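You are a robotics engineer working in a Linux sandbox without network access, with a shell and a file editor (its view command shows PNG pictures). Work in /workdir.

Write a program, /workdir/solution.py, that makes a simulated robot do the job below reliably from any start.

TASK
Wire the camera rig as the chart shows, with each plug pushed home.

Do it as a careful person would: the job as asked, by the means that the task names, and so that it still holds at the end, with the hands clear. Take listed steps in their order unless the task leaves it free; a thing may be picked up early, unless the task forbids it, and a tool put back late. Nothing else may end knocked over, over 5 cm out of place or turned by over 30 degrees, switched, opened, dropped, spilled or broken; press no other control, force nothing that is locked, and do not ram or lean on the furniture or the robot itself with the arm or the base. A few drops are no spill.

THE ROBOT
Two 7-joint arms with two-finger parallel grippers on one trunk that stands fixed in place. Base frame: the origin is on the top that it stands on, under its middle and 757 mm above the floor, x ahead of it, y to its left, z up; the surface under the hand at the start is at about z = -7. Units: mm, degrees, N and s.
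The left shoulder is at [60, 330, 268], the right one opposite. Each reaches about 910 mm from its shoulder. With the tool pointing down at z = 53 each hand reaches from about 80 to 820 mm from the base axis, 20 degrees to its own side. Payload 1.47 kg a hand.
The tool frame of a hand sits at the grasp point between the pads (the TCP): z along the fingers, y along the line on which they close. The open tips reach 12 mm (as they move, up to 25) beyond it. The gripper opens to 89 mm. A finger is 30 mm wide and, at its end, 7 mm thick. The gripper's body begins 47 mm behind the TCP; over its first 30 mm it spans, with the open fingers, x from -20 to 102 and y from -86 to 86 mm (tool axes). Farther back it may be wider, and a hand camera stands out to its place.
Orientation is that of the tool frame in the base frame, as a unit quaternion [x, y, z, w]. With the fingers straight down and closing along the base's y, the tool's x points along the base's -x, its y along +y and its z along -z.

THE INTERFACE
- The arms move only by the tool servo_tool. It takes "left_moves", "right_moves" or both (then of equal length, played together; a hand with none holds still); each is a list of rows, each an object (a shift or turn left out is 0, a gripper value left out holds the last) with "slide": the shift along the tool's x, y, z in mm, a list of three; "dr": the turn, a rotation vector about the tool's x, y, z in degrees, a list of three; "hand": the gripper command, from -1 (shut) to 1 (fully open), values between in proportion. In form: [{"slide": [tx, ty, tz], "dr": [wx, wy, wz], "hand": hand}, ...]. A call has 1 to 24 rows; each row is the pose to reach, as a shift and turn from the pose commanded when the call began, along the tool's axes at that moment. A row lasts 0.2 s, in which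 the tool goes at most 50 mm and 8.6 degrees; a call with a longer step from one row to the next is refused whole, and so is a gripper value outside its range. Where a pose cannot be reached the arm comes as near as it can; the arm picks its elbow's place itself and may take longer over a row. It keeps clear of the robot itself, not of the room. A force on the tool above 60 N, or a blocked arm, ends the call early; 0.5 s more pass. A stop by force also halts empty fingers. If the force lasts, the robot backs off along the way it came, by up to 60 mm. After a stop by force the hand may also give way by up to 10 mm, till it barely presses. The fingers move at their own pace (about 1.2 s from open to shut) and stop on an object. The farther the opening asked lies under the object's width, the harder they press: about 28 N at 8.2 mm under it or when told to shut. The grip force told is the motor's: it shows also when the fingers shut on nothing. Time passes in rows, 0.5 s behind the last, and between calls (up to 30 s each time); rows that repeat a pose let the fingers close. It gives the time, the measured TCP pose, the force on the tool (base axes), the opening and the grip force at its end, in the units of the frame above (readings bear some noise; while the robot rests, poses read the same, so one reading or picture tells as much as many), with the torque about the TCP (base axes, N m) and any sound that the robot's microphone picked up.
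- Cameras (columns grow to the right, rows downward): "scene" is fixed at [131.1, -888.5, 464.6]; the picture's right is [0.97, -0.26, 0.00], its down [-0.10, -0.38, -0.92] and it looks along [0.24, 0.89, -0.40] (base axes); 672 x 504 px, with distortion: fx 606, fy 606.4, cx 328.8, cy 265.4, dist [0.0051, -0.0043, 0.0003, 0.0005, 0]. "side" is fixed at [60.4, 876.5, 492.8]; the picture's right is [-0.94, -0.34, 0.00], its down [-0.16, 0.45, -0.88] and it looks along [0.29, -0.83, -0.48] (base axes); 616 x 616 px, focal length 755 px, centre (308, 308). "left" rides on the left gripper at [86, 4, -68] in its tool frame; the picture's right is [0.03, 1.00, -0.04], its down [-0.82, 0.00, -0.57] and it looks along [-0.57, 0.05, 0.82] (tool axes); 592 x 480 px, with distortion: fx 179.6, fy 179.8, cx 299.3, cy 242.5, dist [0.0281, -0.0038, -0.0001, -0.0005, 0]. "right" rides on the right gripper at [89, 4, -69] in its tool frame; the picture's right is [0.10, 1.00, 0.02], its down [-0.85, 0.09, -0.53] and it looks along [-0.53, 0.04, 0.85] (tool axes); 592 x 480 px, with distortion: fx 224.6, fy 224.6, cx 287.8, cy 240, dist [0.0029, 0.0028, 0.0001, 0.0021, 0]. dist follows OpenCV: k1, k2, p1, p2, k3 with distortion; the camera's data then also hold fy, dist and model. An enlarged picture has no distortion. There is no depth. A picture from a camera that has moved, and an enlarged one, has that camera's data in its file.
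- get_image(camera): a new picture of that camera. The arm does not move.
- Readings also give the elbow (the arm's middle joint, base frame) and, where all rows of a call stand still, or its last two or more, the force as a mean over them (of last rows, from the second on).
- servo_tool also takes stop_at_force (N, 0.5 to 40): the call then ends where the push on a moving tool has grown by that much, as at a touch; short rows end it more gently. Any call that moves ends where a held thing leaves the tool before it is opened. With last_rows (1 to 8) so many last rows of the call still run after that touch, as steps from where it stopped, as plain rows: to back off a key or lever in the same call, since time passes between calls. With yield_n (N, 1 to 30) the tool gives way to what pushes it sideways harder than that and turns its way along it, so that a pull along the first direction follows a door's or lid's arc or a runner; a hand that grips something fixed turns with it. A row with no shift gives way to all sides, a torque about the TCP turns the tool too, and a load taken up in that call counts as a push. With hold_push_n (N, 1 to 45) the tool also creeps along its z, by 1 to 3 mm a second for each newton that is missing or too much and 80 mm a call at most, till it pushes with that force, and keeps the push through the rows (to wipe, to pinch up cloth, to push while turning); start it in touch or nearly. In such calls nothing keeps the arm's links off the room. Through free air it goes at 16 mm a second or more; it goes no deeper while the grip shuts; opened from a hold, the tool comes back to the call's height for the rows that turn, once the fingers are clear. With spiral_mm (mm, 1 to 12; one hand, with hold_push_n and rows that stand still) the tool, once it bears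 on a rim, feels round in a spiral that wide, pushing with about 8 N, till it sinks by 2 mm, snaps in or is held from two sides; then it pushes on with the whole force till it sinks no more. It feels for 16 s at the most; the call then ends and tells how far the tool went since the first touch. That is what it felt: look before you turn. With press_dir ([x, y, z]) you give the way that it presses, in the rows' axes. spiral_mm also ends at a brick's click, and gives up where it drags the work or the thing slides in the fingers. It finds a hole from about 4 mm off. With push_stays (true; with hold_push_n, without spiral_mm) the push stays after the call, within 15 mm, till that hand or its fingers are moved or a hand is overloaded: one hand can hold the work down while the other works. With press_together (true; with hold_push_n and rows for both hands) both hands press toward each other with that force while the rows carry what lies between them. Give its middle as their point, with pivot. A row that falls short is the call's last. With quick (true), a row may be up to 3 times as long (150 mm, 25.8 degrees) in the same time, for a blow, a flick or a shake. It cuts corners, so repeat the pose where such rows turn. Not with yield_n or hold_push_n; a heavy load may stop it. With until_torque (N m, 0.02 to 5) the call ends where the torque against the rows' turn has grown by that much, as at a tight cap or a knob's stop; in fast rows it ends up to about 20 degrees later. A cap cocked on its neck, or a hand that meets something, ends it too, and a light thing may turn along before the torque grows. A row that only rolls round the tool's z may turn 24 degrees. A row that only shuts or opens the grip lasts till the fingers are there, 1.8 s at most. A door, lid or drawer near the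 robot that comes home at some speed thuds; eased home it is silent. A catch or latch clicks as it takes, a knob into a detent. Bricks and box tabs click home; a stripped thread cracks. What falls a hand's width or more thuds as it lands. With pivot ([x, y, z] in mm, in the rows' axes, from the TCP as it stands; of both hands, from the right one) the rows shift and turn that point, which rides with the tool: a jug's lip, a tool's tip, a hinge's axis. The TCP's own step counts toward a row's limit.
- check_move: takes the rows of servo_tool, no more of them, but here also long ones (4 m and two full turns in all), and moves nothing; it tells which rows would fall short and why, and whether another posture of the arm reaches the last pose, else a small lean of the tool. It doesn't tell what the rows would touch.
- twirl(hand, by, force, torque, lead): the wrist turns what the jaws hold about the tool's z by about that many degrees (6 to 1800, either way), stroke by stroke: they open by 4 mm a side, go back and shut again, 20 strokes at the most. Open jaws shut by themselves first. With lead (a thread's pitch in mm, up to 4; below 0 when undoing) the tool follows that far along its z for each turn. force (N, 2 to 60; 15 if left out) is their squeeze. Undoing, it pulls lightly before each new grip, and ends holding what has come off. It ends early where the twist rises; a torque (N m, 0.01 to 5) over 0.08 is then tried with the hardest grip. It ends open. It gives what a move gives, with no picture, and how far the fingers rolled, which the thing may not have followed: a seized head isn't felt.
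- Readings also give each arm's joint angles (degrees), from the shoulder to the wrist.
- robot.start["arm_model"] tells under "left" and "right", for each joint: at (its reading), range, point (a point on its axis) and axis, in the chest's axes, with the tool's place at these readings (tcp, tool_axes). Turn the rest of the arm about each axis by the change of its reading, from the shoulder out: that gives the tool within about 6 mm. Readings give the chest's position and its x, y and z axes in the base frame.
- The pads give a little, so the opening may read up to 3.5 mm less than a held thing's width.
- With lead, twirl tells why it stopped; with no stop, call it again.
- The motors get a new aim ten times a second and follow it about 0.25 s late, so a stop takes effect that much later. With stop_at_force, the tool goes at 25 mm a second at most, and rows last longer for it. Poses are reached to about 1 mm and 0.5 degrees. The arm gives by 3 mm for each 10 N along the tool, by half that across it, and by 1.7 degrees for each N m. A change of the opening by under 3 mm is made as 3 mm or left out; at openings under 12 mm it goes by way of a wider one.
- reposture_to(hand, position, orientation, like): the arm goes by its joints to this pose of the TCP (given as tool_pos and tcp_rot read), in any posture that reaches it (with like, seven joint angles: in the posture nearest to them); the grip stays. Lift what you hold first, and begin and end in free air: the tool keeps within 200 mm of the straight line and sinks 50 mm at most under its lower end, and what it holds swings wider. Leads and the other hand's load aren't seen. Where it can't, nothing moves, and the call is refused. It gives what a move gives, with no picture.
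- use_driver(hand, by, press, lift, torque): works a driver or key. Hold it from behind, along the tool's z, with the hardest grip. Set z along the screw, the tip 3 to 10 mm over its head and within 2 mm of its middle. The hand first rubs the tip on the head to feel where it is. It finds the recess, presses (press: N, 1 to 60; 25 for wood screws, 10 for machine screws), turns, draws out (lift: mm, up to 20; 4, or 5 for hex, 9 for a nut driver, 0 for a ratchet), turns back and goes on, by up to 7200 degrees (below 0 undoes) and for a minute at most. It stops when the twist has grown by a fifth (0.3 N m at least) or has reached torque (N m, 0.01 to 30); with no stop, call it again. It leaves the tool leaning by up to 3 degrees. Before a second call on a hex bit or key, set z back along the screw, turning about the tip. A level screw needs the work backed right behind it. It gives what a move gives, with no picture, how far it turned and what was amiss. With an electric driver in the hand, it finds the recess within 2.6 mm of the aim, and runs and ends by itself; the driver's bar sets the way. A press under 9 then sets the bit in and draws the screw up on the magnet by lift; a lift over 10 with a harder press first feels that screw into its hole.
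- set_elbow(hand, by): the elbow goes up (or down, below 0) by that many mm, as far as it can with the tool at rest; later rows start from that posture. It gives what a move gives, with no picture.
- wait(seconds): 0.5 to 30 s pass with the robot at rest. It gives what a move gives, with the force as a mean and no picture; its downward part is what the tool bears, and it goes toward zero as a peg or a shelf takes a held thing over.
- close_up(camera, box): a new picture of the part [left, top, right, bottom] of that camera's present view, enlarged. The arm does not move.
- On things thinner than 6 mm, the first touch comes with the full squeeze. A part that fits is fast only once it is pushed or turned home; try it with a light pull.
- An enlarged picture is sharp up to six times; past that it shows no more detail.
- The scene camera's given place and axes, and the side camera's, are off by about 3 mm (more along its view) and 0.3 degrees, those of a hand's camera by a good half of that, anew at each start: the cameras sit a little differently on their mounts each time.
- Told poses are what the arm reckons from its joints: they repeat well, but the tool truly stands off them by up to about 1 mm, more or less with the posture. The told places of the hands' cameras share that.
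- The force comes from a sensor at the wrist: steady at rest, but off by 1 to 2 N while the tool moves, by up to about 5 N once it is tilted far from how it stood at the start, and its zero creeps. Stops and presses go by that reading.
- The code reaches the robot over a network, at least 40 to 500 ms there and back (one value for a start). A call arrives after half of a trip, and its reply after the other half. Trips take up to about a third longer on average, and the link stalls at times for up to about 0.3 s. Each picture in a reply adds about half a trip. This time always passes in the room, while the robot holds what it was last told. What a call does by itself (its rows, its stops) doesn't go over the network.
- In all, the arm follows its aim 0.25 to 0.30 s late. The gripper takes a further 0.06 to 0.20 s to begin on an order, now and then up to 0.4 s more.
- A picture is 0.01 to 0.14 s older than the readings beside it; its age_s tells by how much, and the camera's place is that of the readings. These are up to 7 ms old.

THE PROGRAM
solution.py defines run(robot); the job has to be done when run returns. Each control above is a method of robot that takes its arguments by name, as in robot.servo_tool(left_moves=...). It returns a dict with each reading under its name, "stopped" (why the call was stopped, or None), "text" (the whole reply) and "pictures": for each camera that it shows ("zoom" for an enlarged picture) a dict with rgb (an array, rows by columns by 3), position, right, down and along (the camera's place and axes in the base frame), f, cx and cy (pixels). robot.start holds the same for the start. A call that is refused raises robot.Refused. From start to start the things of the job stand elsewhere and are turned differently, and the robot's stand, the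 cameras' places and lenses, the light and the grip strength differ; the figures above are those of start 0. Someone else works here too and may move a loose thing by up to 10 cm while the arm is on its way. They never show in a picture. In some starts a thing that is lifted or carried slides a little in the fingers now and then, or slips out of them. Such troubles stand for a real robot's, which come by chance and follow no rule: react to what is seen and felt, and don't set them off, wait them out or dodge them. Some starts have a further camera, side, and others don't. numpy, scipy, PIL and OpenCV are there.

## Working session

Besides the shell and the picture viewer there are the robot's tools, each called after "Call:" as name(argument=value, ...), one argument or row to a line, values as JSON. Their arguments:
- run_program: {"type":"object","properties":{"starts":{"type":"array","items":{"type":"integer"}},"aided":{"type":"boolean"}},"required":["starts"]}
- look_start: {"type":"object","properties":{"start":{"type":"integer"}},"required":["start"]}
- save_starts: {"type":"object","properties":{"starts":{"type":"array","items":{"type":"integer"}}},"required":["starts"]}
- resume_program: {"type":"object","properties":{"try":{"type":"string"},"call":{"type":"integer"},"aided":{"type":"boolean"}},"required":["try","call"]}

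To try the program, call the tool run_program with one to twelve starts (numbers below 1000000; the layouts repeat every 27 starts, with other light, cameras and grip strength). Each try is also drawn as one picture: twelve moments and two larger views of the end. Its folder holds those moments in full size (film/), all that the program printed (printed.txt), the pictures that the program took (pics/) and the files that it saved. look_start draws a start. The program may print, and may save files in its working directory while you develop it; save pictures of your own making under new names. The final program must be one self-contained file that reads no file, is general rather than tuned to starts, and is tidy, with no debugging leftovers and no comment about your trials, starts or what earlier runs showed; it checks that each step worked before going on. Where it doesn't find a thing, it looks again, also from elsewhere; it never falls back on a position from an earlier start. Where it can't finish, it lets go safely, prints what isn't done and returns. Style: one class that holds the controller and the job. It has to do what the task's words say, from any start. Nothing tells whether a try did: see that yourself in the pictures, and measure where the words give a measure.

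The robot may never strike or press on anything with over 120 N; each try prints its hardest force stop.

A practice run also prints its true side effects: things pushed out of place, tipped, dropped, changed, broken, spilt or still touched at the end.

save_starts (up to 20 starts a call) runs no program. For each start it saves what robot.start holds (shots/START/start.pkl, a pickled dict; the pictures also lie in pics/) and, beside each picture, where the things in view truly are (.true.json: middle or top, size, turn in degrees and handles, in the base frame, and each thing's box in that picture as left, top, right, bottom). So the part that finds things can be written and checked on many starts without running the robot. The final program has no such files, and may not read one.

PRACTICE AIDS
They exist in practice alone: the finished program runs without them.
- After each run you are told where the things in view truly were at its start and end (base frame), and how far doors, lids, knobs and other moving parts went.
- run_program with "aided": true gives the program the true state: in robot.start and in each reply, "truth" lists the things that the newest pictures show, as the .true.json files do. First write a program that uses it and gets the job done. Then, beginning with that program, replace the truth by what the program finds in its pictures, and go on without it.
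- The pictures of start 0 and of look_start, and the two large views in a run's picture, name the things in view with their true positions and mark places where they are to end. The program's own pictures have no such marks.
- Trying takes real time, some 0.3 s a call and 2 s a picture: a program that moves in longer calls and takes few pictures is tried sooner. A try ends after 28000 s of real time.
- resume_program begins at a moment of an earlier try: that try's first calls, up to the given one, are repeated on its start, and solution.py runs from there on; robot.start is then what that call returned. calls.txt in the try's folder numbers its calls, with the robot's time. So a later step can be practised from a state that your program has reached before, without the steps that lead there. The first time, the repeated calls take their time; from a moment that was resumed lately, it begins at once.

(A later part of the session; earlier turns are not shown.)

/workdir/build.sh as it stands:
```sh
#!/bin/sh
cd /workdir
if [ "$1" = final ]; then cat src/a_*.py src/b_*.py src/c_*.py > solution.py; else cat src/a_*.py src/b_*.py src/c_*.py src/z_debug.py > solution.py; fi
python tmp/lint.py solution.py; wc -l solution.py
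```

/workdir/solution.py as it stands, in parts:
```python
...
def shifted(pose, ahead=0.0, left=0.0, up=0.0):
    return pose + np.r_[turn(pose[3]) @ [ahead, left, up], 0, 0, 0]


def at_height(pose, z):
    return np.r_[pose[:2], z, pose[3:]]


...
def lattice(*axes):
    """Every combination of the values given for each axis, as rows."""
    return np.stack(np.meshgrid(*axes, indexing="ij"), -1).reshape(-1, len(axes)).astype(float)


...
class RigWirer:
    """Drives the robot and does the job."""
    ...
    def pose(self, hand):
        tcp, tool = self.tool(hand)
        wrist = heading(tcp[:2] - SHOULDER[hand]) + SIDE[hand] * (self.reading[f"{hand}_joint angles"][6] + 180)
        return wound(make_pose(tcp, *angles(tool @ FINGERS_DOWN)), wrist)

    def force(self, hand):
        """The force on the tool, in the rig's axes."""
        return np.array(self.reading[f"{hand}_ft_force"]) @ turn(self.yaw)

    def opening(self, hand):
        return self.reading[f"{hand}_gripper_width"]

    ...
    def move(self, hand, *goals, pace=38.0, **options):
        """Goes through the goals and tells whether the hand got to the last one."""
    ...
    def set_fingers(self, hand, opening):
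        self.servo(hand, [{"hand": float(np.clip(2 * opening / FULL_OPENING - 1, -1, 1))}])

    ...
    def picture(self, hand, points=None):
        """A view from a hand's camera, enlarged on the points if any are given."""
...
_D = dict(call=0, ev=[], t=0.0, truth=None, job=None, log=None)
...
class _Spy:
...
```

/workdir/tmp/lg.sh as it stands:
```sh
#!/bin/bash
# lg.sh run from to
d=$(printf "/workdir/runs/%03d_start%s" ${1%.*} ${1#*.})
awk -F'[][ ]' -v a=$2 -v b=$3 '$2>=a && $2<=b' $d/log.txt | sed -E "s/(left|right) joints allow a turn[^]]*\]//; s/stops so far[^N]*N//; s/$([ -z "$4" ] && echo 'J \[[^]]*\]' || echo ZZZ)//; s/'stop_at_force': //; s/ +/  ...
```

```bash
cd /workdir && ls runs/012_start16/pics | awk -F_ '$1>=500 && $1<=530 || $1>=640 && $1<=660' | tr '\n' ' '; ls runs/012_start16/film; tmp/lg.sh 12.16 504 552; echo; tmp/lg.sh 12.16 642 660
```

```text
501_zoom.json 501_zoom.png 502_zoom.json 502_zoom.png 504_zoom.json 504_zoom.png 506_zoom.json 506_zoom.png 513_zoom.json 513_zoom.png 530_zoom.json 530_zoom.png 643_zoom.json 643_zoom.png 644_zoom.json 644_zoom.png 647_zoom.json 647_zoom.png 659_zoom.json 659_zoom.png 660_zoom.json 660_zoom.png 00_0s.png
01_52s.png
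02_93s.png
03_173s.png
04_279s.png
05_441s.png
06_617s.png
07_846s.png
08_1045s.png
09_1288s.png
10_1509s.png
11_1849s.png
[504 890] < search [{colour=blue pose=[366.1 298. 4.4 -9.6 0. 0. ] score=1.03}]
[504 890] > plug_in [{colour=blue pose=[366.1 298. 4.4 -9.6 0. 0. ] score=1.03} {name=USB 1 colour=blue place=[467.7 169.7 31.2] filled=False}]
[505 894] . l 8 [320.1 304.7 147.2] F [0.3 -0.6 -0.2] w 20.4 0.1 
[506 894] landing 8 [0. 1.3 0. ] 6.5
[508 896] . l 1 [320.3 304.8 147.6] F [0.2 -0.6 -0.4] w 14.3 0.0 
[509 898] . l 5 [320.2 308.1 45.0] F [0.0 -0.4 -0.2] w 14.3 0.1 
[510 900] . l 9 {4.0} [321.4 307.6 23.7] F [0.3 -0.6 0.1] w 14.3 0.0 stopped in row 9 FORCE
[511 902] . l 1 [321.4 307.6 23.6] F [0.1 -0.4 -0.3] w 3.1 28.4 
[511 902] < grip True
[511 902] < fetch {hand=left grip=[320.5 306.2 23.2 -9.6 0. 0. ] part=cord direct=False roll=0.00 back_out=43.00 behind=46.30 drag=False cost=8.76 slide=-0.00}
[512 904] . l 5 {6.0} [298.6 311.7 27.2] F [3.6 -2.0 -0.1] w 3.1 28.0 stopped in row 4 FORCE
[512 904] < free_place [325.1 174.9 24.2 6. 0. 0. ]
[512 904] > lay_down [left [325.1 174.9 24.2 6. 0. 0. ] [298.6 311.7 27.2 -9.2 0.5 0. ]]
[513 909] . l 13 {10.0} [307.4 274.4 76.6] F [4.5 0.1 -1.5] w 3.1 27.9 stopped in row 6 FORCE
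[514 910] . l 10 {10.0} [310.0 269.4 78.7] F [3.0 2.9 -1.4] w 3.1 27.5 stopped in row 3 FORCE
[515 913] . l 9 {10.0} [316.5 254.2 77.7] F [3.0 1.8 -1.4] w 3.1 28.0 stopped in row 3 FORCE
[515 913] < carry False
[516 918] . l 7 {10.0} [297.4 310.5 40.2] F [2.6 -1.6 -0.2] w 3.1 27.6 
[516 918] < carry True
[517 919] . l 5 {10.0} [298.1 310.0 25.2] F [4.1 -2.5 0.4] w 3.1 28.0 
[518 921] . l 1 [299.2 310.9 25.8] F [3.0 0.8 0.0] w 38.4 0.1 
[519 923] . l 5 {20.0} [298.1 311.5 44.9] F [4.0 0.7 -1.3] w 38.4 0.1 
[520 926] . l 3 [319.5 317.3 132.7] F [16.4 1.2 -7.7] w 36.7 0.1 stopped in row 3 the force on the tool passed its limit at 67 N (the readings are from after the 
[521 928] . l 9 [335.6 310.9 157.6] F [14.6 13.5 -19.4] w 32.6 0.0 stopped in row 4 the force on the tool passed its limit at 106 N (the readings are from after the
[523 928] < search [{colour=blue pose=[361. 297. 4.4 -32.7 0. 0. ] score=1.13}]
[523 928] > plug_in [{colour=blue pose=[361. 297. 4.4 -32.7 0. 0. ] score=1.13} {name=USB 1 colour=blue place=[467.7 169.7 31.2] filled=False}]
[524 931] . l 4 [352.4 300.4 152.0] F [2.7 6.2 -5.4] w 35.4 0.1 
[525 936] . l 22 [352.6 298.5 151.7] F [0.3 -0.5 -0.5] w 35.7 0.0 
[526 941] . l 22 [354.1 301.5 148.7] F [0.2 -0.4 -0.2] w 35.7 0.1 
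[527 944] . l 8 [352.4 302.2 148.4] F [0.3 -0.4 -0.3] w 35.7 0.1 
[529 946] . l 3 [309.1 234.7 147.9] F [0.4 -0.2 -0.4] w 35.7 0.1 
[530 946] fit close_look [-1.1 -0.3 -0.3 -0.8 -0.7 -1.4] 0.76 true [-3. -0.3 -0.4 -0.4 0. ]
[530 946] < close_look {colour=blue pose=[360.3 296.2 4.4 -20.3 0. -1.4]}
[530 946] landing 54 [0. 0. 0.] 9.0
[532 948] . l 1 [309.3 235.0 147.8] F [0.3 -0.4 -0.4] w 26.5 0.0 
[533 950] . l 7 [352.4 299.7 46.4] F [0.2 -0.4 -0.2] w 26.5 0.0 
[534 953] . l 9 {4.0} [352.5 299.2 29.4] F [1.3 -0.2 0.1] w 26.9 0.6 stopped in row 9 FORCE
[535 954] . l 2 [351.1 298.9 69.9] F [0.3 -0.4 -0.7] w 26.5 0.0 
[536 955] . l 1 [351.0 298.8 69.4] F [0.2 -0.4 -0.3] w 26.5 0.0 
[537 956] . l 3 [332.9 306.5 46.1] F [0.3 -0.5 -0.3] w 26.5 0.1 
[538 959] . l 9 {4.0} [332.7 306.3 24.0] F [0.6 -0.4 -0.3] w 26.5 0.1 
[539 961] . l 5 {10.0} [352.8 299.1 24.4] F [0.0 -0.4 -0.4] w 26.5 0.0 
[540 962] . l 1 [352.7 299.3 24.4] F [0.0 -0.4 -0.2] w 17.7 27.7 
[540 962] < grip True
[540 962] < fetch {hand=left grip=[351.9 299.3 24.2 339.7 0. 0. ] part=body direct=False roll=0.00 back_out=27.00 behind=0 drag=False cost=3.16 slide=20.00 middle=[ 8.3 -0. -19.9]}
[541 964] . l 3 {6.0} [329.4 313.5 27.9] F [0.3 -0.3 -0.5] w 17.7 28.1 
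[541 964] < free_place [377.5 222.1 24.2 348.3 0. 0. ]
[541 964] > lay_down [left [377.5 222.1 24.2 348.3 0. 0. ] [329.4 313.5 27.9 340. -0.3 -0.1]]
[542 973] . l 12 {10.0} [377.2 222.9 36.6] F [-0.7 0.3 0.5] w 17.7 27.5 
[542 973] < carry True
[543 974] . l 4 {10.0} [378.1 221.8 26.9] F [-3.4 1.2 8.4] w 17.7 27.4 
[544 976] . l 1 [379.1 221.8 27.6] F [0.2 -0.6 0.0] w 37.7 0.2 
[545 978] . l 5 {20.0} [378.1 222.0 46.8] F [0.4 -0.4 -0.3] w 37.7 0.0 
[546 980] . l 3 [376.9 222.0 147.8] F [0.4 -0.4 -0.7] w 37.7 0.0 
[547 985] . l 22 [365.8 190.0 251.2] F [0.3 -0.6 -0.6] w 37.7 0.0 
[548 990] . l 22 [351.9 157.6 354.7] F [0.1 -0.4 -0.5] w 37.7 0.1 
[549 992] . l 5 [348.9 149.9 377.8] F [0.1 -0.3 -0.5] w 37.7 0.0 
[551 992] < search [{colour=blue pose=[382.9 225.2 4.4 -36.5 0. 0. ] score=1.30}]
[551 992] > plug_in [{colour=blue pose=[382.9 225.2 4.4 -36.5 0. 0. ] score=1.30} {name=USB 1 colour=blue place=[467.7 169.7 31.2] filled=False}]
[552 995] . l 7 [374.1 230.3 147.5] F [-0.4 0.1 -0.8] w 37.7 0.1 

[642 1164] < hidden_plugs [{colour=blue pose=[453.2 202.1 4.4 15. 0. 0. ] score=0.00}]
[642 1164] < hidden_plugs []
[642 1164] < hidden_plugs [{colour=blue pose=[370.9 248.4 4.4 -45. 0. 0. ] score=0.00}]
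[642 1164] < hidden_plugs []
[642 1164] < hidden_plugs [{colour=blue pose=[449.2 210.4 4.4 3. 0. 0. ] score=0.00}]
[642 1164] < hidden_plugs []
[642 1164] < search [{colour=blue pose=[453.2 202.1 4.4 15. 0. 0. ] score=0.00}]
[642 1164] > plug_in [{colour=blue pose=[453.2 202.1 4.4 15. 0. 0. ] score=0.00} {name=USB 1 colour=blue place=[467.7 169.7 31.2] filled=False}]
[643 1168] . r 10 [278.6 -589.9 278.1] F [0.0 -0.2 0.1] w 22.8 0.0 
[644 1174] . l 22 [348.1 357.8 197.3] F [0.0 -0.4 -0.5] w 24.1 0.0 
[645 1177] . l 13 [389.9 221.3 148.3] F [0.2 -0.5 -0.4] w 24.1 0.0 
[646 1177] landing 77 [0. 0. 0.] 9.0
[648 1179] . l 1 [388.8 221.5 148.3] F [0.3 -0.5 -0.3] w 16.7 0.0 
[649 1180] . l 5 [386.2 219.5 44.8] F [0.3 -0.5 -0.4] w 16.7 0.1 
[650 1183] . l 9 {4.0} [385.6 219.6 23.9] F [0.5 -0.5 0.5] w 16.7 0.1 stopped in row 9 FORCE
[651 1185] . l 1 [385.6 219.6 23.8] F [0.4 -0.6 -0.2] w 4.4 28.0 
[651 1185] < grip True
[651 1185] < fetch {hand=left grip=[385.3 219.4 23.2 296. 0. 0. ] part=cord direct=False roll=0.00 back_out=39.00 behind=76.30 drag=True cost=16.16 slide=0.00}
[651 1185] < free_place [250.3 217.6 24.2 296. 0. 0. ]
[652 1188] . l 14 {6.0} [339.4 218.0 28.8] F [3.9 -0.1 -0.1] w 4.4 28.0 stopped in row 6 FORCE
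[653 1189] . l 1 [338.0 218.3 26.7] F [0.6 -0.3 -0.3] w 19.7 0.9 
[654 1191] . l 5 {20.0} [338.3 218.3 47.2] F [0.8 -0.5 -0.3] w 19.7 0.0 
[655 1193] . l 3 [339.7 222.5 135.1] F [26.3 4.4 -35.9] w 23.5 11.7 
[655 1193] > wire [yellow]
[656 1194] . l 22 [340.2 224.5 143.9] F [0.1 -0.3 -0.6] w 30.3 0.8 stopped in row 3 the force on the tool passed its limit at 61 N (the readings are from after the 
[657 1197] . r 11 [491.3 -279.9 148.4] F [0.2 -0.3 -0.2] w 22.8 0.1 
[658 1197] fit gap [-0.3 0. 0. 0. 0.6 0.1] 0.72 true None
[658 1197] < gap 0.34
[659 1203] . l 22 [302.6 451.2 228.9] F [0.5 -0.5 -0.4] w 24.8 0.1 
[660 1206] . l 13 [280.3 589.5 281.1] F [0.3 -0.6 -0.3] w 24.8 0.1 
```

```bash
cd /workdir && ls runs/012_start16/pics | awk -F_ '$1>=480 && $1<=545' | grep png | tr '\n' ' '; sed -n 515,530p runs/012_start16/calls.txt; sed -n 1,60p tmp/show.py
```

```text
483_zoom.png 501_zoom.png 502_zoom.png 504_zoom.png 506_zoom.png 513_zoom.png 530_zoom.png 532_zoom.png 534_zoom.png 537_zoom.png 539_zoom.png 541_zoom.png 543_zoom.png 545_zoom.png 515 912.6 s servo_tool
516 917.6 s servo_tool
517 919.3 s servo_tool
518 921.3 s servo_tool
519 923.1 s servo_tool
520 925.7 s servo_tool
521 928.1 s servo_tool
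522 928.3 s close_up
523 928.7 s close_up
524 931.0 s servo_tool
525 936.1 s servo_tool
526 941.3 s servo_tool
527 943.7 s servo_tool
528 943.9 s close_up
529 945.5 s servo_tool
530 945.8 s close_up
exec(open('/workdir/tmp/dev.py').read())
# usage: show.py out cols w h run:call[mode],...   modes: p plan, l labels, f fit, r raw
out,cols,w,h=sys.argv[1],*map(int,sys.argv[2:5]); ims=[]
for a in sys.argv[5:]:
    k,cs=a.split(':'); run=rundir(k); E=events(run)
    for c in cs.split(','):
        mode=c[-1]; n=int(c[:-1])
        if mode=='r':
            n=min(picmap(run),key=lambda c:abs(c-n)); f=picmap(run)[n]; im=cv2.imread(f); im=np.clip(im*min(2.2,90/im.mean()),0,255).astype(np.uint8)
            if 'scene' not in f and 'side' not in f: im=im[::-1,::-1].copy()
        elif mode in 'fg':
            e=min((e for e in E if e['tag']=='fit'),key=lambda e:abs(e['call']-n)); n=e['call']
            im=drawfit(full(run,e['views'][-(mode=='g')]),e['kind'],e['scale'],e['fit'])[::-1,::-1].copy()
        else:
            e=min((e for e in E if e['tag']=='plan' and (e['where']=='overview')==(mode in 'pl')),key=lambda e:abs(e['call']-n)); n=e['call']
            plan,V=replan(run,e); P=[p for c in PLUGS for p in find_plugs(plan,c,e['rig'].scale)]
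            im=drawplan(plan,P if mode in 'pc' else (),V if mode in 'pc' else None)
            if mode=='l':
                for p in P:
                    for q in cells(plan,trace_cord(p)): cv2.circle(im,tuple(q.astype(int).tolist()),1,(255,255,0),-1)
            for L in E:
                if L['tag']=='landing' and L['call']==e['call']:
                    _,pose,op=L['way'][:3]
                    for s in(-1,1):
                        q=cells(plan,placed(pose[[0,1,3]],np.array([[-15.5,s*op/2],[15.5,s*op/2],[15.5,s*(op/2+7)],[-15.5,s*(op/2+7)]])))
                        cv2.polylines(im,[q.astype(np.int32)],True,(0,128,255),1)
            im=up(im)
        s=min(w/im.shape[1],h/im.shape[0]); cv2.putText(im,f'{k}:{n}',(3,int(16/s)),0,0.55/s,(0,255,255),max(1,int(1.3/s))); ims.append(im)
sheet('/workdir/tmp/'+out+'.png',ims,cols,w,h)
```

```bash
cd /workdir && python tmp/show.py a 3 600 480 012.16:506r,522r,523r,646r,658r,646c
```

```text
(no output)
```

View /workdir/tmp/a.png

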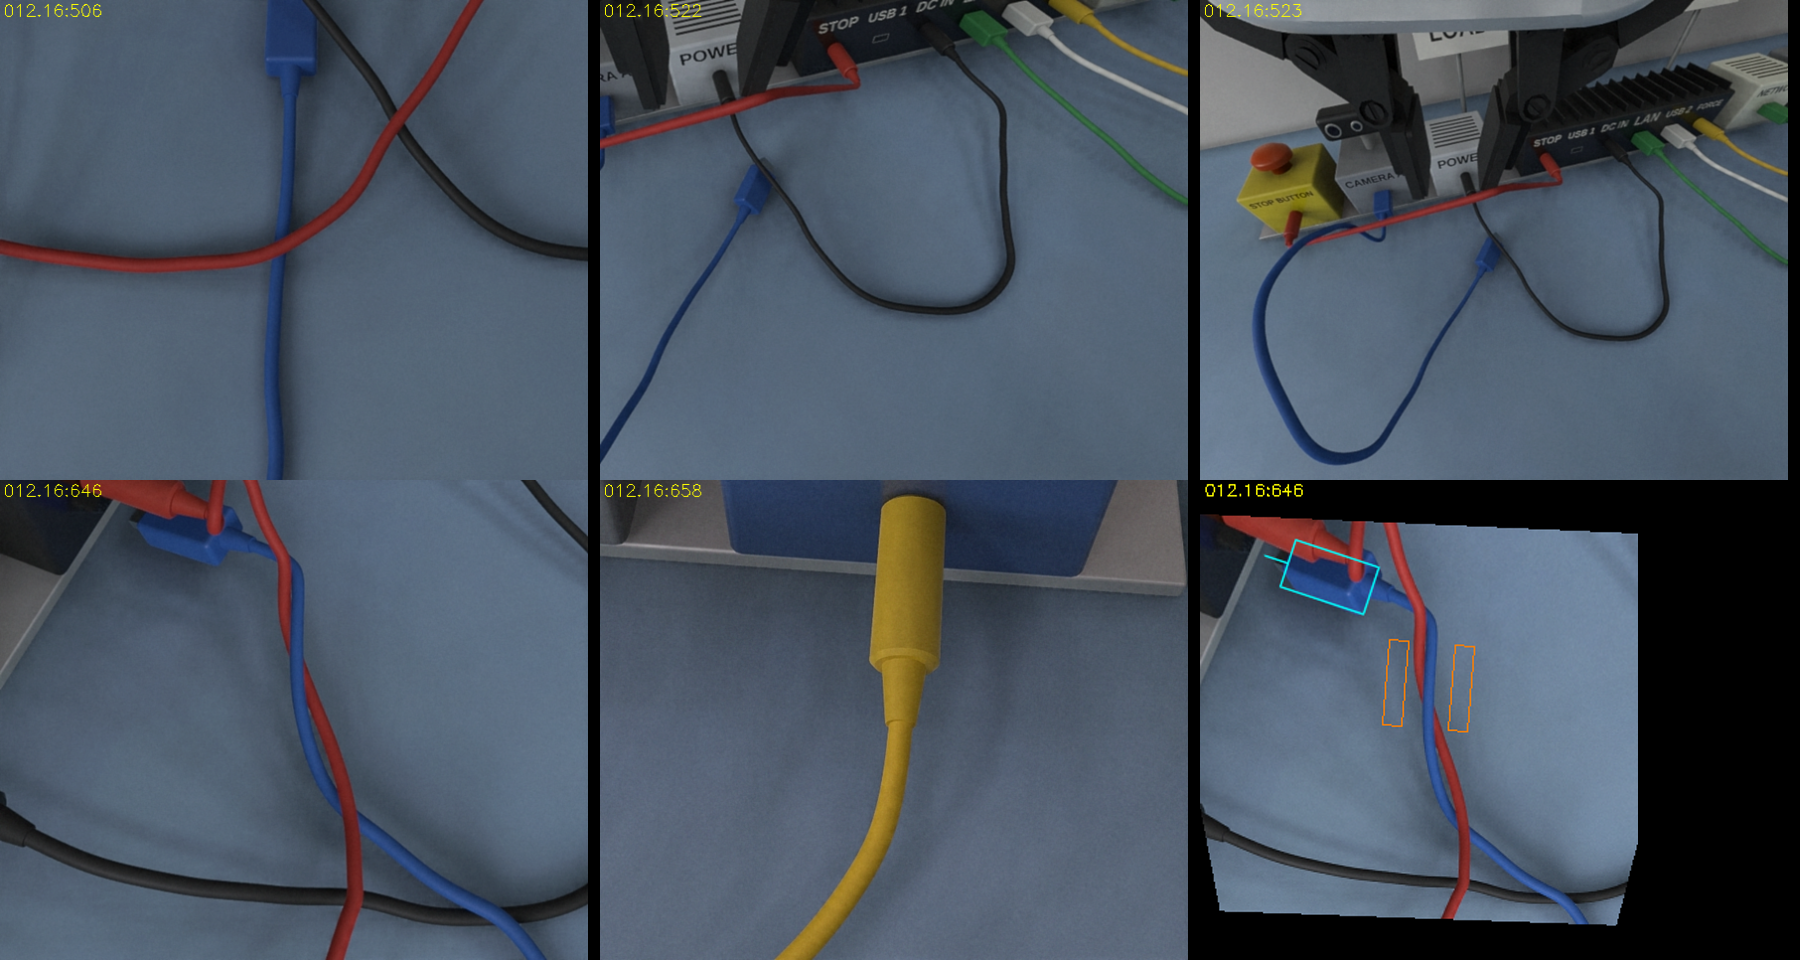

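```bash
cd /workdir && tmp/lg.sh 12.16 290 420 | grep -E "fetch|free_place|6.0\}|search|landing|grip" | cut -c1-200
```

```text
[294 536] landing 2 [0. 0. 0.] 9.0
[299 545] < grip True
[299 545] < fetch {hand=left grip=[324.2 534.1 24.2 12.9 0. 0. ] part=body direct=True roll=0.00 back_out=0 behind=0 drag=False cost=0.72 slide=0.00 middle=[ 8.8 0. -20.3]}
[318 594] < search [{colour=blue pose=[354.3 451.7 4.4 51.8 0. 0. ] score=0.86}]
[321 603] landing 4 [0. 0. 0.] 9.0
[326 611] < grip True
[326 611] < fetch {hand=left grip=[265.8 337.4 23.2 26.8 0. 0. ] part=cord direct=False roll=0.00 back_out=122.30 behind=146.30 drag=True cost=10.85 slide=0.00}
[326 611] < free_place [279.1 233.2 24.2 26.8 0. 0. ]
[327 616] . l 11 {6.0} [278.1 233.3 33.7] F [0.8 0.0 -0.3] w 3.7 27.8 
[333 622] < search [{colour=blue pose=[359.6 283.7 4.4 -16.6 0. 0. ] score=1.04}]
[335 626] landing 0 [0. 0. 0.] 9.0
[340 634] < grip True
[340 634] < fetch {hand=left grip=[267.8 312.3 23.2 -16.6 0. 0. ] part=cord direct=False roll=0.00 back_out=107.30 behind=96.30 drag=True cost=10.34 slide=0.00}
[340 634] < free_place [267.8 312.3 23.2 -16.6 0. 0. ]
[341 636] . l 1 {6.0} [267.4 312.2 32.2] F [0.2 -0.6 -0.5] w 3.1 27.7 
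[347 642] < search [{colour=blue pose=[359.9 283.6 4.4 -17. 0. 0. ] score=1.04}]
[349 647] landing 3 [0. 0. 0.] 9.0
[354 656] < grip True
[354 656] < fetch {hand=left grip=[268.4 313.5 23.2 -17. 0. 0. ] part=cord direct=False roll=0.00 back_out=112.30 behind=96.30 drag=True cost=11.17 slide=0.00}
[354 656] < free_place [268.4 313.5 23.2 -17. 0. 0. ]
[355 657] . l 1 {6.0} [267.6 313.6 31.6] F [0.4 -0.2 -0.5] w 3.1 28.3 
[361 664] < search [{colour=blue pose=[359.6 284.1 4.4 -18.2 0. 0. ] score=1.05}]
[365 669] landing 119 [-25. 1.3 0. ] 6.5
[377 687] < grip False
[377 687] < fetch None
[380 689] < search [{colour=blue pose=[364.7 298.8 4.4 -5.2 0. 0. ] score=1.04}]
[382 692] landing 4 [-0. -1.3 0. ] 6.5
[387 701] < grip True
[387 701] < fetch {hand=left grip=[270. 314.5 23.2 -14.2 0. 0. ] part=cord direct=False roll=0.00 back_out=112.30 behind=96.30 drag=True cost=10.45 slide=0.00}
[387 701] < free_place [270. 314.5 23.2 -14.2 0. 0. ]
[388 702] . l 1 {6.0} [270.5 314.4 32.5] F [0.4 -0.5 -0.4] w 3.7 27.5 
[394 709] < search [{colour=blue pose=[364.5 298.4 4.4 -6.4 0. 0. ] score=1.06}]
[396 712] landing 0 [0. 0. 0.] 9.0
[401 720] < grip True
[401 720] < fetch {hand=left grip=[260.2 318. 23.2 -12.4 0. 0. ] part=cord direct=False roll=0.00 back_out=117.30 behind=106.30 drag=True cost=11.47 slide=0.00}
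[401 720] < free_place [260.2 318. 23.2 -12.4 0. 0. ]
[402 722] . l 1 {6.0} [260.5 317.8 32.3] F [0.3 -0.5 -0.8] w 3.7 27.5 
[408 728] < search [{colour=blue pose=[364.4 297.7 4.4 -8. 0. 0. ] score=1.03}]
[410 732] landing 0 [0. 0. 0.] 9.0
[415 740] < grip True
[415 740] < fetch {hand=left grip=[260.5 319.3 23.2 -11. 0. 0. ] part=cord direct=False roll=0.00 back_out=117.30 behind=106.30 drag=True cost=12.26 slide=0.00}
[415 740] < free_place [260.5 319.3 23.2 -11. 0. 0. ]
[416 741] . l 1 {6.0} [260.7 319.7 32.5] F [0.6 -0.4 -0.7] w 3.1 28.4 
```

```bash
cd /workdir && python tmp/show.py a 3 640 300 012.16:38p,283p,312p,333p,380p,408p
```

```text
(no output)
```

View /workdir/tmp/a.png

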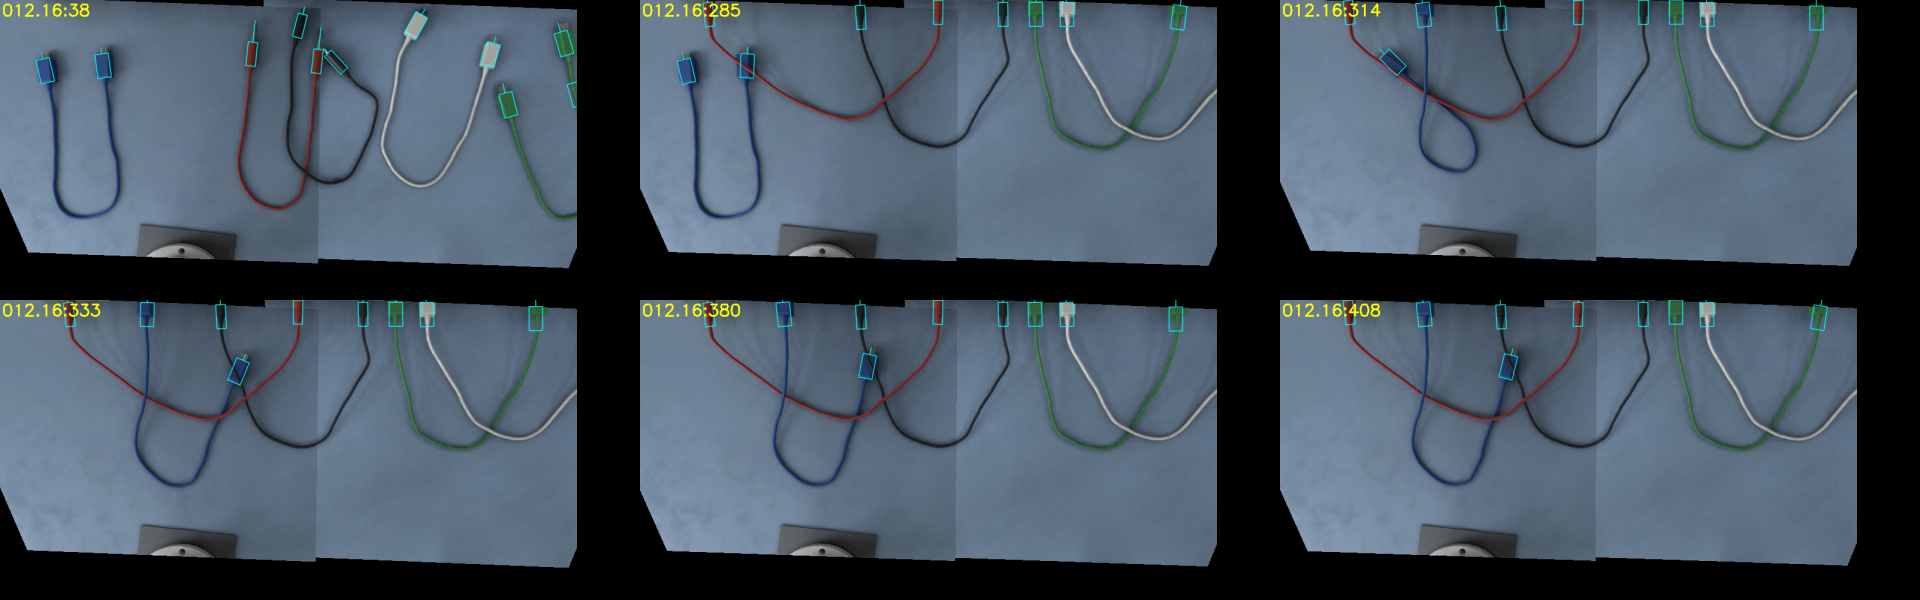

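```bash
cd /workdir && tmp/lg.sh 12.16 557 606 | cut -c1-170
```

```text
[557 999] . l 1 [326.6 166.5 147.4] F [0.6 -0.6 -0.5] w 26.5 0.0 
[558 1002] . l 7 [377.9 228.6 48.4] F [0.3 -0.9 -0.5] w 26.5 0.1 
[559 1004] . l 10 {4.0} [377.3 227.1 25.5] F [0.2 -0.4 -0.3] w 26.5 0.1 
[560 1010] . l 1 [377.0 227.2 25.4] F [0.2 -0.3 -0.3] w 18.7 28.0 
[560 1010] < grip True
[560 1010] < fetch {hand=left grip=[377.5 227.7 25.8 -34.8 -6.6 0. ] part=body direct=True roll=0.00 back_out=27.00 behind=0 drag=False cost=0.73 slide=0.00 middle=[ 9.2 
[561 1012] . l 3 {6.0} [373.7 229.6 28.8] F [2.4 -2.1 0.6] w 18.7 27.8 stopped in row 2 FORCE
[562 1014] . l 11 {10.0} [375.0 228.8 67.8] F [5.0 -4.3 -4.5] w 18.7 28.2 stopped in row 3 FORCE
[563 1016] . l 9 {10.0} [377.7 226.8 75.3] F [5.7 -5.0 -7.7] w 18.7 28.2 stopped in row 2 FORCE
[564 1019] . l 9 {10.0} [378.6 180.6 75.7] F [4.1 3.4 -5.4] w 18.7 27.8 stopped in row 7 FORCE
[564 1019] < carry False
[564 1019] < insert False
[564 1019] < free_place [385.4 179.5 24.2 7.6 0. 0. ]
[564 1019] > lay_down [left [385.4 179.5 24.2 7.6 0. 0. ] [373.7 229.6 28.8 -34.8 -5.7 0. ]]
[565 1022] . l 6 {10.0} [384.5 177.9 39.8] F [-0.2 -0.3 0.3] w 18.7 28.1 
[566 1027] . l 6 {10.0} [385.8 179.2 35.7] F [-0.3 -0.1 0.4] w 18.7 27.8 
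[566 1027] < carry True
[567 1028] . l 4 {10.0} [385.9 178.8 26.0] F [0.5 1.1 1.4] w 18.7 27.7 
[568 1030] . l 1 [385.7 178.8 25.9] F [0.1 -0.8 -0.2] w 37.7 0.0 
[569 1031] . l 4 {20.0} [385.7 178.8 45.5] F [0.0 -0.6 -0.8] w 38.1 0.1 
[570 1033] . l 3 [386.0 179.4 148.3] F [0.2 -0.5 -0.4] w 38.1 0.0 
[571 1035] . l 7 [349.0 150.1 379.4] F [0.3 -0.7 -0.2] w 38.1 0.0 
[573 1035] < search [{colour=blue pose=[407.8 187.9 4.4 -8.5 0. 0. ] score=1.14}]
[573 1035] > plug_in [{colour=blue pose=[407.8 187.9 4.4 -8.5 0. 0. ] score=1.14} {name=USB 1 colour=blue place=[467.7 169.7 31.2] filled=False}]
[574 1038] . l 7 [302.3 258.8 147.4] F [0.3 -0.6 -0.3] w 38.1 0.0 
[575 1038] landing 135 [-55. -1.3 0. ] 6.5
[577 1040] . l 1 [302.3 258.8 147.3] F [0.4 -0.6 -0.4] w 15.0 0.1 
[578 1042] . l 6 [247.7 269.4 45.6] F [0.3 -0.6 -0.3] w 15.0 0.0 
[579 1045] . l 9 {4.0} [249.1 269.0 27.3] F [0.2 -0.4 1.1] w 15.0 0.1 stopped in row 9 FORCE
[580 1046] . l 2 [248.3 269.1 68.1] F [0.3 -0.5 -0.5] w 15.0 0.0 
[581 1047] . l 1 [248.4 269.2 67.9] F [0.1 -0.6 -0.4] w 15.0 0.1 
[582 1048] . l 4 [306.8 254.2 45.1] F [0.2 -0.7 -0.3] w 15.0 0.0 
[583 1051] . l 9 {4.0} [307.0 254.3 27.9] F [-0.3 -0.3 2.1] w 15.0 0.1 stopped in row 9 FORCE
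[584 1052] . l 2 [305.6 254.9 68.2] F [0.4 -0.5 -0.4] w 15.0 0.0 
[585 1054] . l 1 [305.6 254.9 68.0] F [0.2 -0.4 -0.5] w 20.7 0.1 
[586 1055] . l 5 {20.0} [305.7 254.7 87.8] F [0.4 -0.7 -0.4] w 20.7 0.1 
[587 1056] . l 2 [305.4 254.3 148.8] F [0.4 -0.6 -0.1] w 20.7 0.0 
[587 1056] < grip False
[587 1056] < fetch None
[588 1059] . l 7 [350.6 150.5 376.4] F [0.0 -0.5 -0.5] w 20.7 0.0 
[590 1059] < search [{colour=blue pose=[408.7 187.8 4.4 -9.8 0. 0. ] score=1.14}]
[590 1059] > plug_in [{colour=blue pose=[408.7 187.8 4.4 -9.8 0. 0. ] score=1.14} {name=USB 1 colour=blue place=[467.7 169.7 31.2] filled=False}]
[591 1066] . l 22 [358.5 175.2 263.1] F [0.2 -0.7 -0.5] w 20.7 0.0 
[592 1071] . l 22 [365.1 201.6 148.8] F [0.3 -0.6 -0.4] w 20.7 0.0 
[593 1071] landing 115 [45. -1.2 0. ] 6.5
[595 1073] . l 1 [365.1 201.6 148.9] F [0.2 -0.6 -0.3] w 15.0 0.0 
[596 1075] . l 7 [382.9 159.1 45.0] F [0.3 -0.7 -0.2] w 15.0 0.0 
[597 1078] . l 9 {4.0} [383.8 159.7 24.0] F [0.0 -0.9 -0.3] w 15.0 0.0 stopped in row 9 FORCE
[598 1081] . l 10 {10.0} [363.9 199.9 24.0] F [0.4 -1.5 -0.3] w 15.0 0.1 
[599 1082] . l 1 [364.0 199.9 23.9] F [0.4 -0.9 -0.6] w 0.0 22.7 
[600 1084] . l 1 [363.6 199.9 24.0] F [-1.1 -1.0 0.2] w 15.0 0.1 
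[601 1085] . l 4 {20.0} [364.1 199.7 43.9] F [0.0 -0.8 -0.8] w 15.0 0.0 
[602 1087] . l 3 [363.4 200.1 148.5] F [0.6 -0.6 -0.7] w 15.0 0.1 
[602 1087] < grip False
[602 1087] < fetch None
[603 1092] . l 22 [356.3 173.3 268.4] F [0.3 -0.7 -0.4] w 15.0 0.1 
[604 1097] . l 20 [349.1 150.3 379.2] F [0.2 -0.7 -0.4] w 15.0 0.1 
[606 1097] < search [{colour=blue pose=[398.4 223.3 4.4 10.5 0. 0. ] score=0.99}]
[606 1097] > plug_in [{colour=blue pose=[398.4 223.3 4.4 10.5 0. 0. ] score=0.99} {name=USB 1 colour=blue place=[467.7 169.7 31.2] filled=False}]
```

```bash
cd /workdir && python tmp/show.py a 4 480 440 012.16:555c,577c,594c,610c,688c,724c,896c,993c
```

```text
(no output)
```

View /workdir/tmp/a.png

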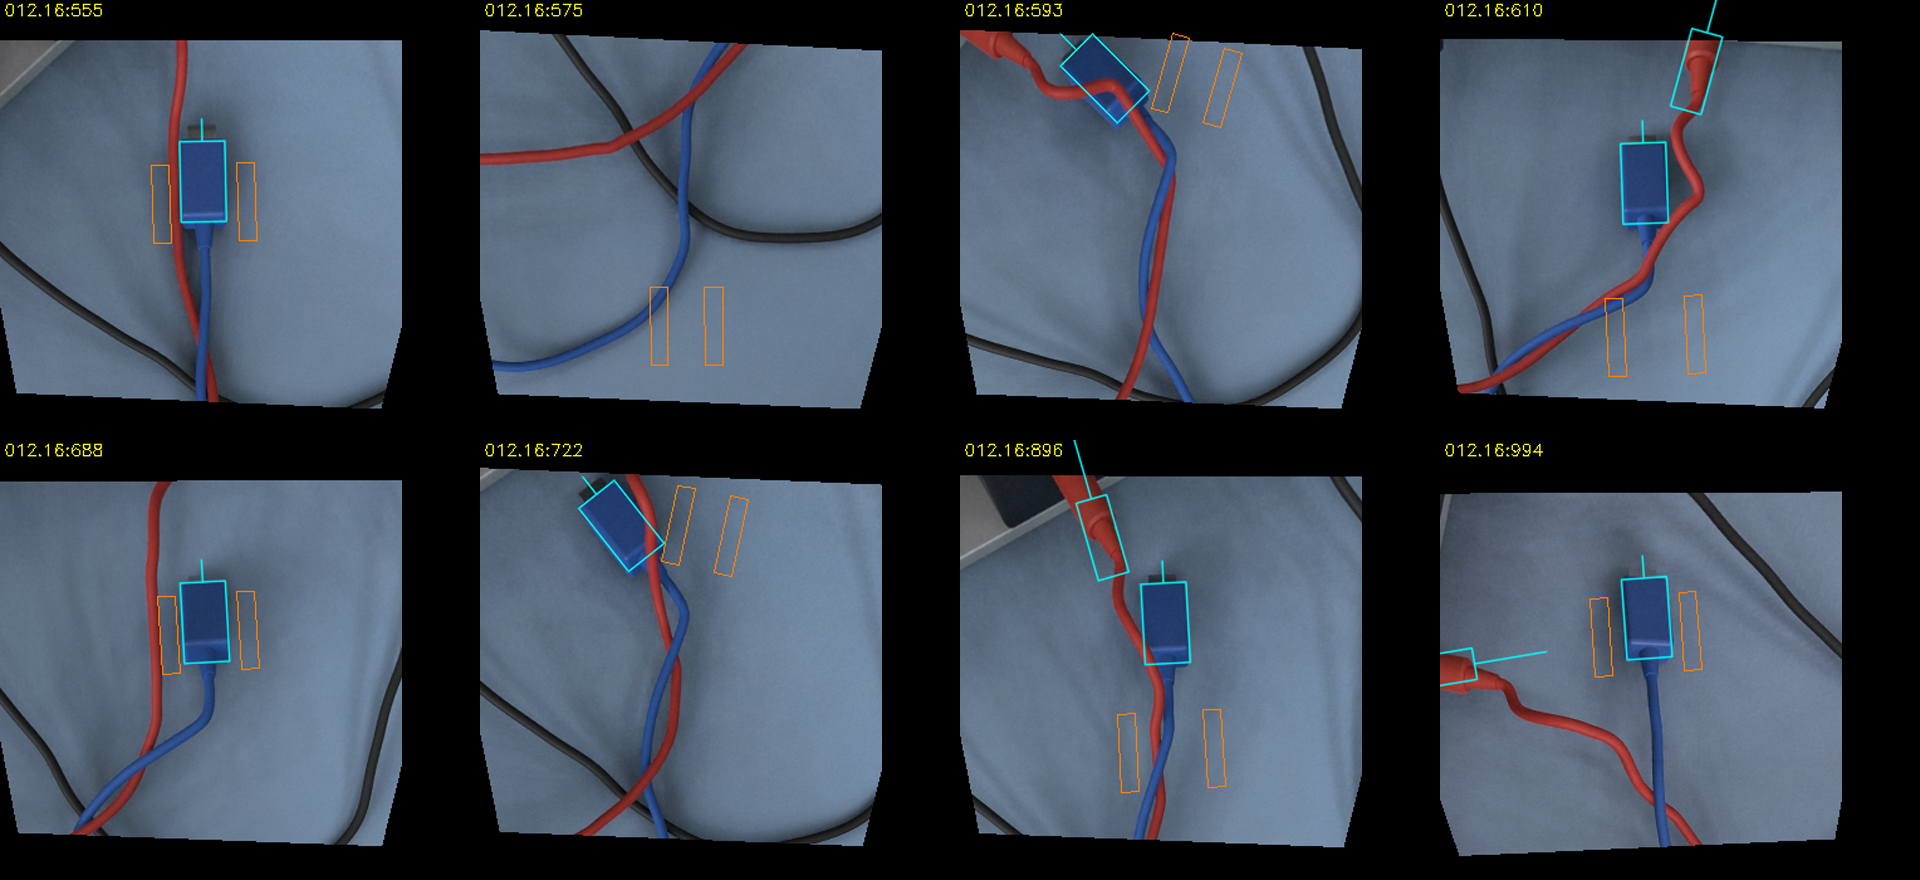

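```bash
cd /workdir && grep -h -E "above|exceed|blocked|60 N" runs/012_start{9,18}/log.txt | sed -E 's/J \[[^]]*\]//' | cut -c1-330; tmp/lg.sh 12.11 210 232 | cut -c1-160; echo; tmp/lg.sh 12.9 383 396 | cut -c1-160; python tmp/show.py a 4 480 440 012.11:204c,212f,225f,240f 012.9:230c,238f,377c,387f
```

```text
[261 518]    . l 1  [464.3, 28.1, 45.1] F [-1.8, -0.3, -1.0] w 18.1 22.9  stopped in row 1 (left hand): the arm was blocked (hand on something outside); the commanded pose is now the m
[316 517]    . r 1  [432.0, 24.4, 55.5] F [0.5, 1.6, -0.2] w 18.4 27.7  stopped in row 1 (right hand): the arm was blocked; the commanded pose is now the measured one
[210 407] . l 11 {10.0} [422.6 195.3 50.1] F [0.1 -0.2 -0.2] w 12.3 27.5 
[210 407] < carry True
[211 407] fit look_in_hand [-1.3 -0.1 -0.5 0.4 -8. 0.1] 0.44 true [-1. 0.3 0.9 0.1 0.1]
[211 407] < look_in_hand {tip=[ 52.9 0.3 -26.8] pitch=-7.95}
[212 410] . l 5 {10.0} [469.2 187.7 49.8] F [0.0 -0.1 0.0] w 12.3 27.7 
[213 413] . l 13 {4.0} [475.6 188.2 48.8] F [-0.3 0.0 -0.4] w 12.3 27.9 stopped in row 12 FORCE
[214 430] . l 3 {'hold_push_n': 6.0 'spiral_mm': 4} [476.5 187.7 48.9] F [-5.4 0.7 0.3] w 12.3 27.9 went: [0.9 -0.3 0.4]
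[215 431] . l 1 [476.5 187.4 48.5] F [-11.1 0.0 1.8] w 12.3 28.1 
[216 432] . l 1 [477.0 187.2 47.6] F [-15.0 1.2 0.9] w 12.3 27.4 
[217 433] . l 1 [477.4 186.9 46.4] F [-18.8 2.6 0.1] w 12.3 28.0 
[218 434] . l 1 [478.3 187.1 44.4] F [-22.5 3.5 -1.3] w 12.3 27.8 
[219 435] . l 1 [479.1 186.8 42.7] F [-25.1 4.0 -3.6] w 12.3 28.3 
[220 436] . l 1 [481.4 186.6 39.9] F [-25.7 4.1 -5.5] w 12.3 27.7 
[221 436] . l 1 [481.4 186.4 39.4] F [-18.6 3.3 -3.7] w 12.3 27.8 
[222 437] . l 1 [481.4 186.6 39.4] F [-13.3 1.5 -3.8] w 12.3 27.9 
[223 438] . l 1 [481.4 186.6 39.5] F [-10.8 1.0 -0.6] w 12.3 28.2 
[223 438] < push False
[224 441] . l 13 [429.0 195.7 51.3] F [0.0 -0.2 -0.1] w 12.3 28.0 
[225 441] fit look_in_hand [-2.2 -0.5 -0.1 -0. 1.8 -0.3] 0.48 true [-3.7 0.5 5.5 1.9 14.3]
[225 441] < look_in_hand {tip=[ 52.4 -0.5 -18.6] pitch=1.84}
[226 444] . l 5 {10.0} [472.6 188.7 48.9] F [0.1 0.0 -0.3] w 12.3 27.4 
[227 448] . l 13 {4.0} [482.0 186.9 49.1] F [-0.3 0.1 -0.1] w 12.3 27.9 stopped in row 13 FORCE
[228 465] . l 3 {'hold_push_n': 6.0 'spiral_mm': 4} [482.8 188.6 48.3] F [-4.5 0.1 -0.2] w 12.3 27.9 went: [0.7 1.8 -0.3]
[229 466] . l 1 [482.8 188.4 47.8] F [-12.1 2.7 2.4] w 12.3 27.6 
[230 466] . l 1 [483.0 188.3 47.2] F [-15.0 1.7 1.2] w 12.3 28.2 
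[231 468] . l 1 [483.6 188.4 45.5] F [-17.3 2.5 -1.9] w 12.3 27.7 
[232 469] . l 1 [484.8 187.9 43.0] F [-20.6 3.7 -3.1] w 12.3 28.0 

[383 758] . l 9 {4.0} [399.3 299.3 27.2] F [-1.0 -1.5 2.5] w 20.4 0.8 stopped in row 9 FORCE
[384 760] . l 1 [399.4 299.3 27.6] F [-0.4 -1.0 1.4] w 13.3 24.1 
[384 760] < grip True
[384 760] < fetch {hand=left grip=[398.6 299.5 24.1 318.3 0. 0. ] part=body direct=True roll=0.00 back_out=47.20 behind=0 drag=False cost=1.44 slide=0.00 middle
[385 761] . l 5 {6.0} [394.6 305.2 29.3] F [4.0 -0.7 2.1] w 13.3 23.9 stopped in row 2 FORCE
[386 764] . l 11 {10.0} [394.4 304.6 74.4] F [5.6 0.4 -4.1] w 12.9 24.3 stopped in row 4 FORCE
[387 771] . l 9 {10.0} [369.9 194.2 53.0] F [-0.7 -0.7 0.1] w 11.8 23.8 
[388 774] . l 5 {10.0} [374.5 193.6 52.3] F [-2.7 -0.3 6.0] w 11.8 23.9 
[388 774] < carry True
[389 774] fit look_in_hand [ 13. 0.5 1.4 -0.2 -21.2 0.1] 0.61 true None
[389 774] < look_in_hand None
[389 774] < insert False
[389 774] < free_place [398.5 211.1 24.1 359.6 0. 0. ]
[389 774] > lay_down [left [398.5 211.1 24.1 359.6 0. 0. ] [394.6 305.2 29.3 318.9 0.5 0.4]]
[390 779] . l 7 {10.0} [398.7 211.2 52.4] F [-0.9 -0.5 0.7] w 11.8 23.8 stopped in row 7 FORCE
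[391 782] . l 6 {10.0} [398.3 210.8 52.6] F [-0.9 0.0 0.8] w 11.8 23.1 stopped in row 6 FORCE
[392 786] . l 6 {10.0} [398.8 211.1 52.1] F [-0.3 -0.2 0.6] w 11.8 23.8 stopped in row 6 FORCE
[392 786] < carry False
[393 793] . l 10 {10.0} [394.4 305.4 52.1] F [-0.9 -0.8 0.5] w 11.8 23.7 stopped in row 10 FORCE
[394 796] . l 5 {10.0} [394.6 305.0 51.4] F [-0.5 -1.5 0.3] w 11.8 23.6 stopped in row 5 FORCE
[395 800] . l 5 {10.0} [394.4 305.4 51.1] F [-1.1 -0.7 1.0] w 11.8 23.6 stopped in row 5 FORCE
[395 800] < carry False
[396 801] . l 8 {10.0} [394.6 305.7 50.7] F [-0.5 -0.9 0.1] w 11.8 24.0 stopped in row 4 FORCE
```

View /workdir/tmp/a.png

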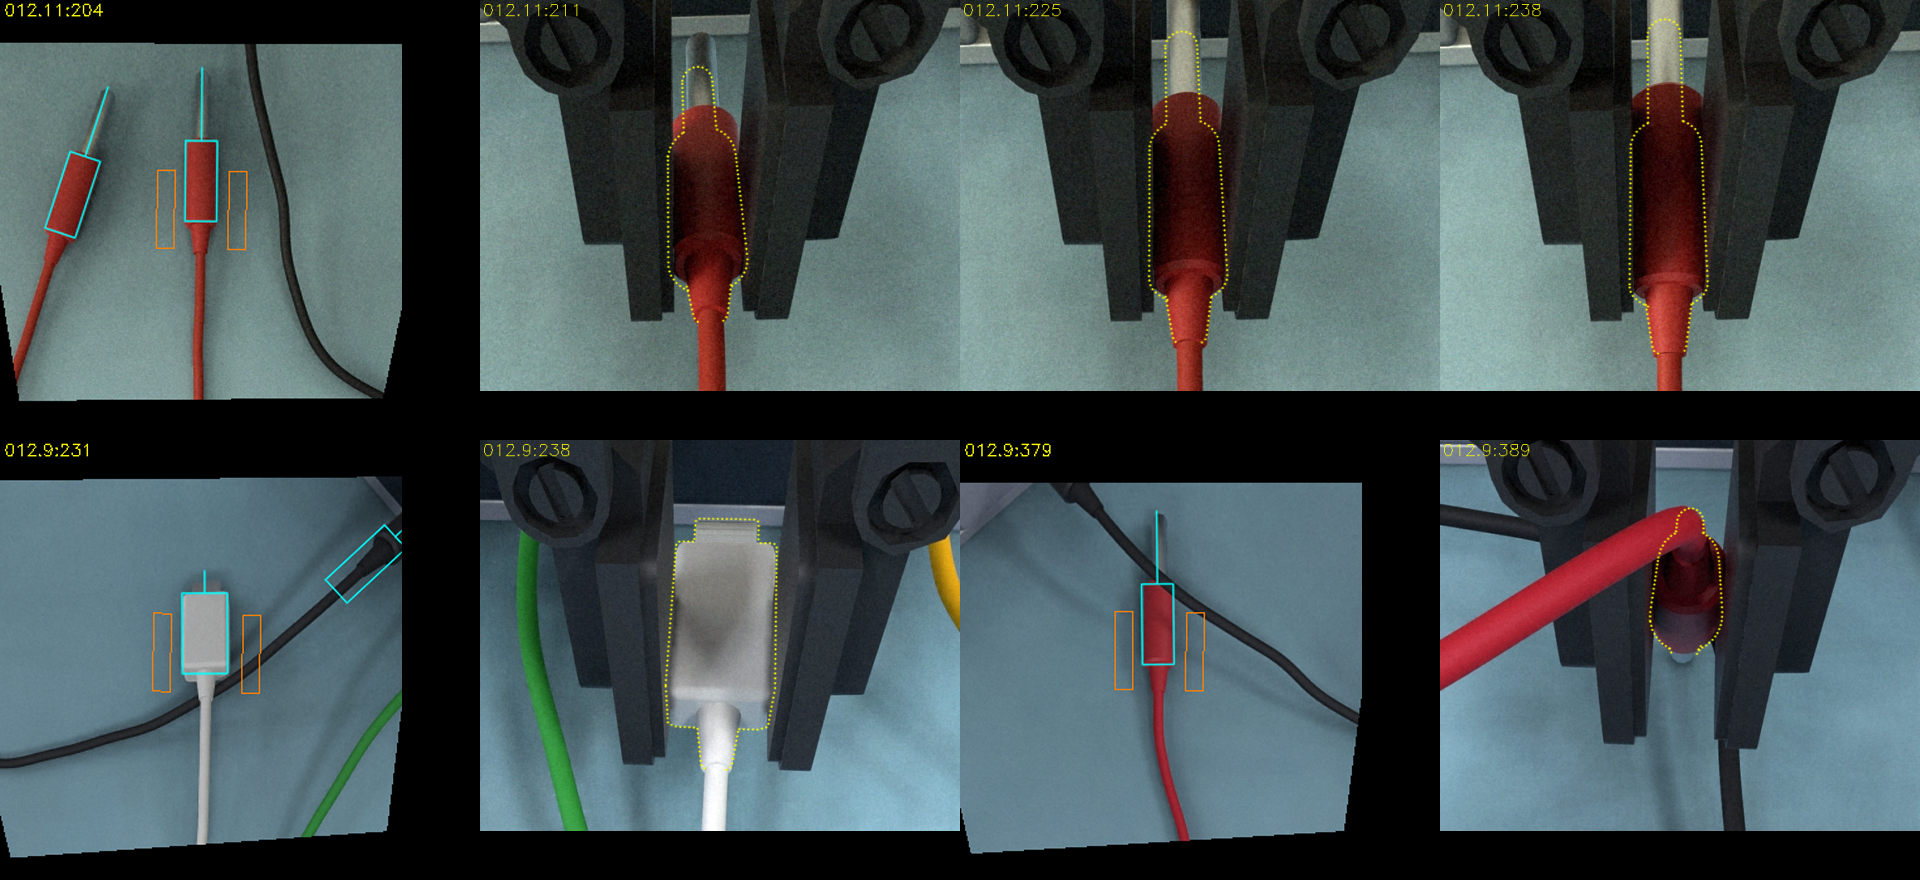

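```bash
cd /workdir && ./build.sh >/dev/null && cat >> solution.py <<'EOF'

def run(robot):
    job = _D['job'] = RigWirer(_Spy(robot)); h='left'
    def st(tag): print(tag, job.pose(h), job.force(h), job.opening(h), (job.reading['stopped'] or '')[:30])
    def pic():
        tcp, tool = job.tool(h); job.picture(h, tcp + lattice([-25, 25], [-66, 66], [-20, 50]) @ tool.T)
    pic()
    job.move(h, at_height(job.pose(h), 280), pace=5, stop_at_force=8); st('rise'); pic()
    job.move(h, shifted(job.pose(h), up=-25), pace=5, stop_at_force=8); st('down')
    job.set_fingers(h, 89); st('open'); pic()
    job.move(h, at_height(job.pose(h), 280), pace=5, stop_at_force=8); st('rise'); pic()
EOF
```

```text
(no output)
```

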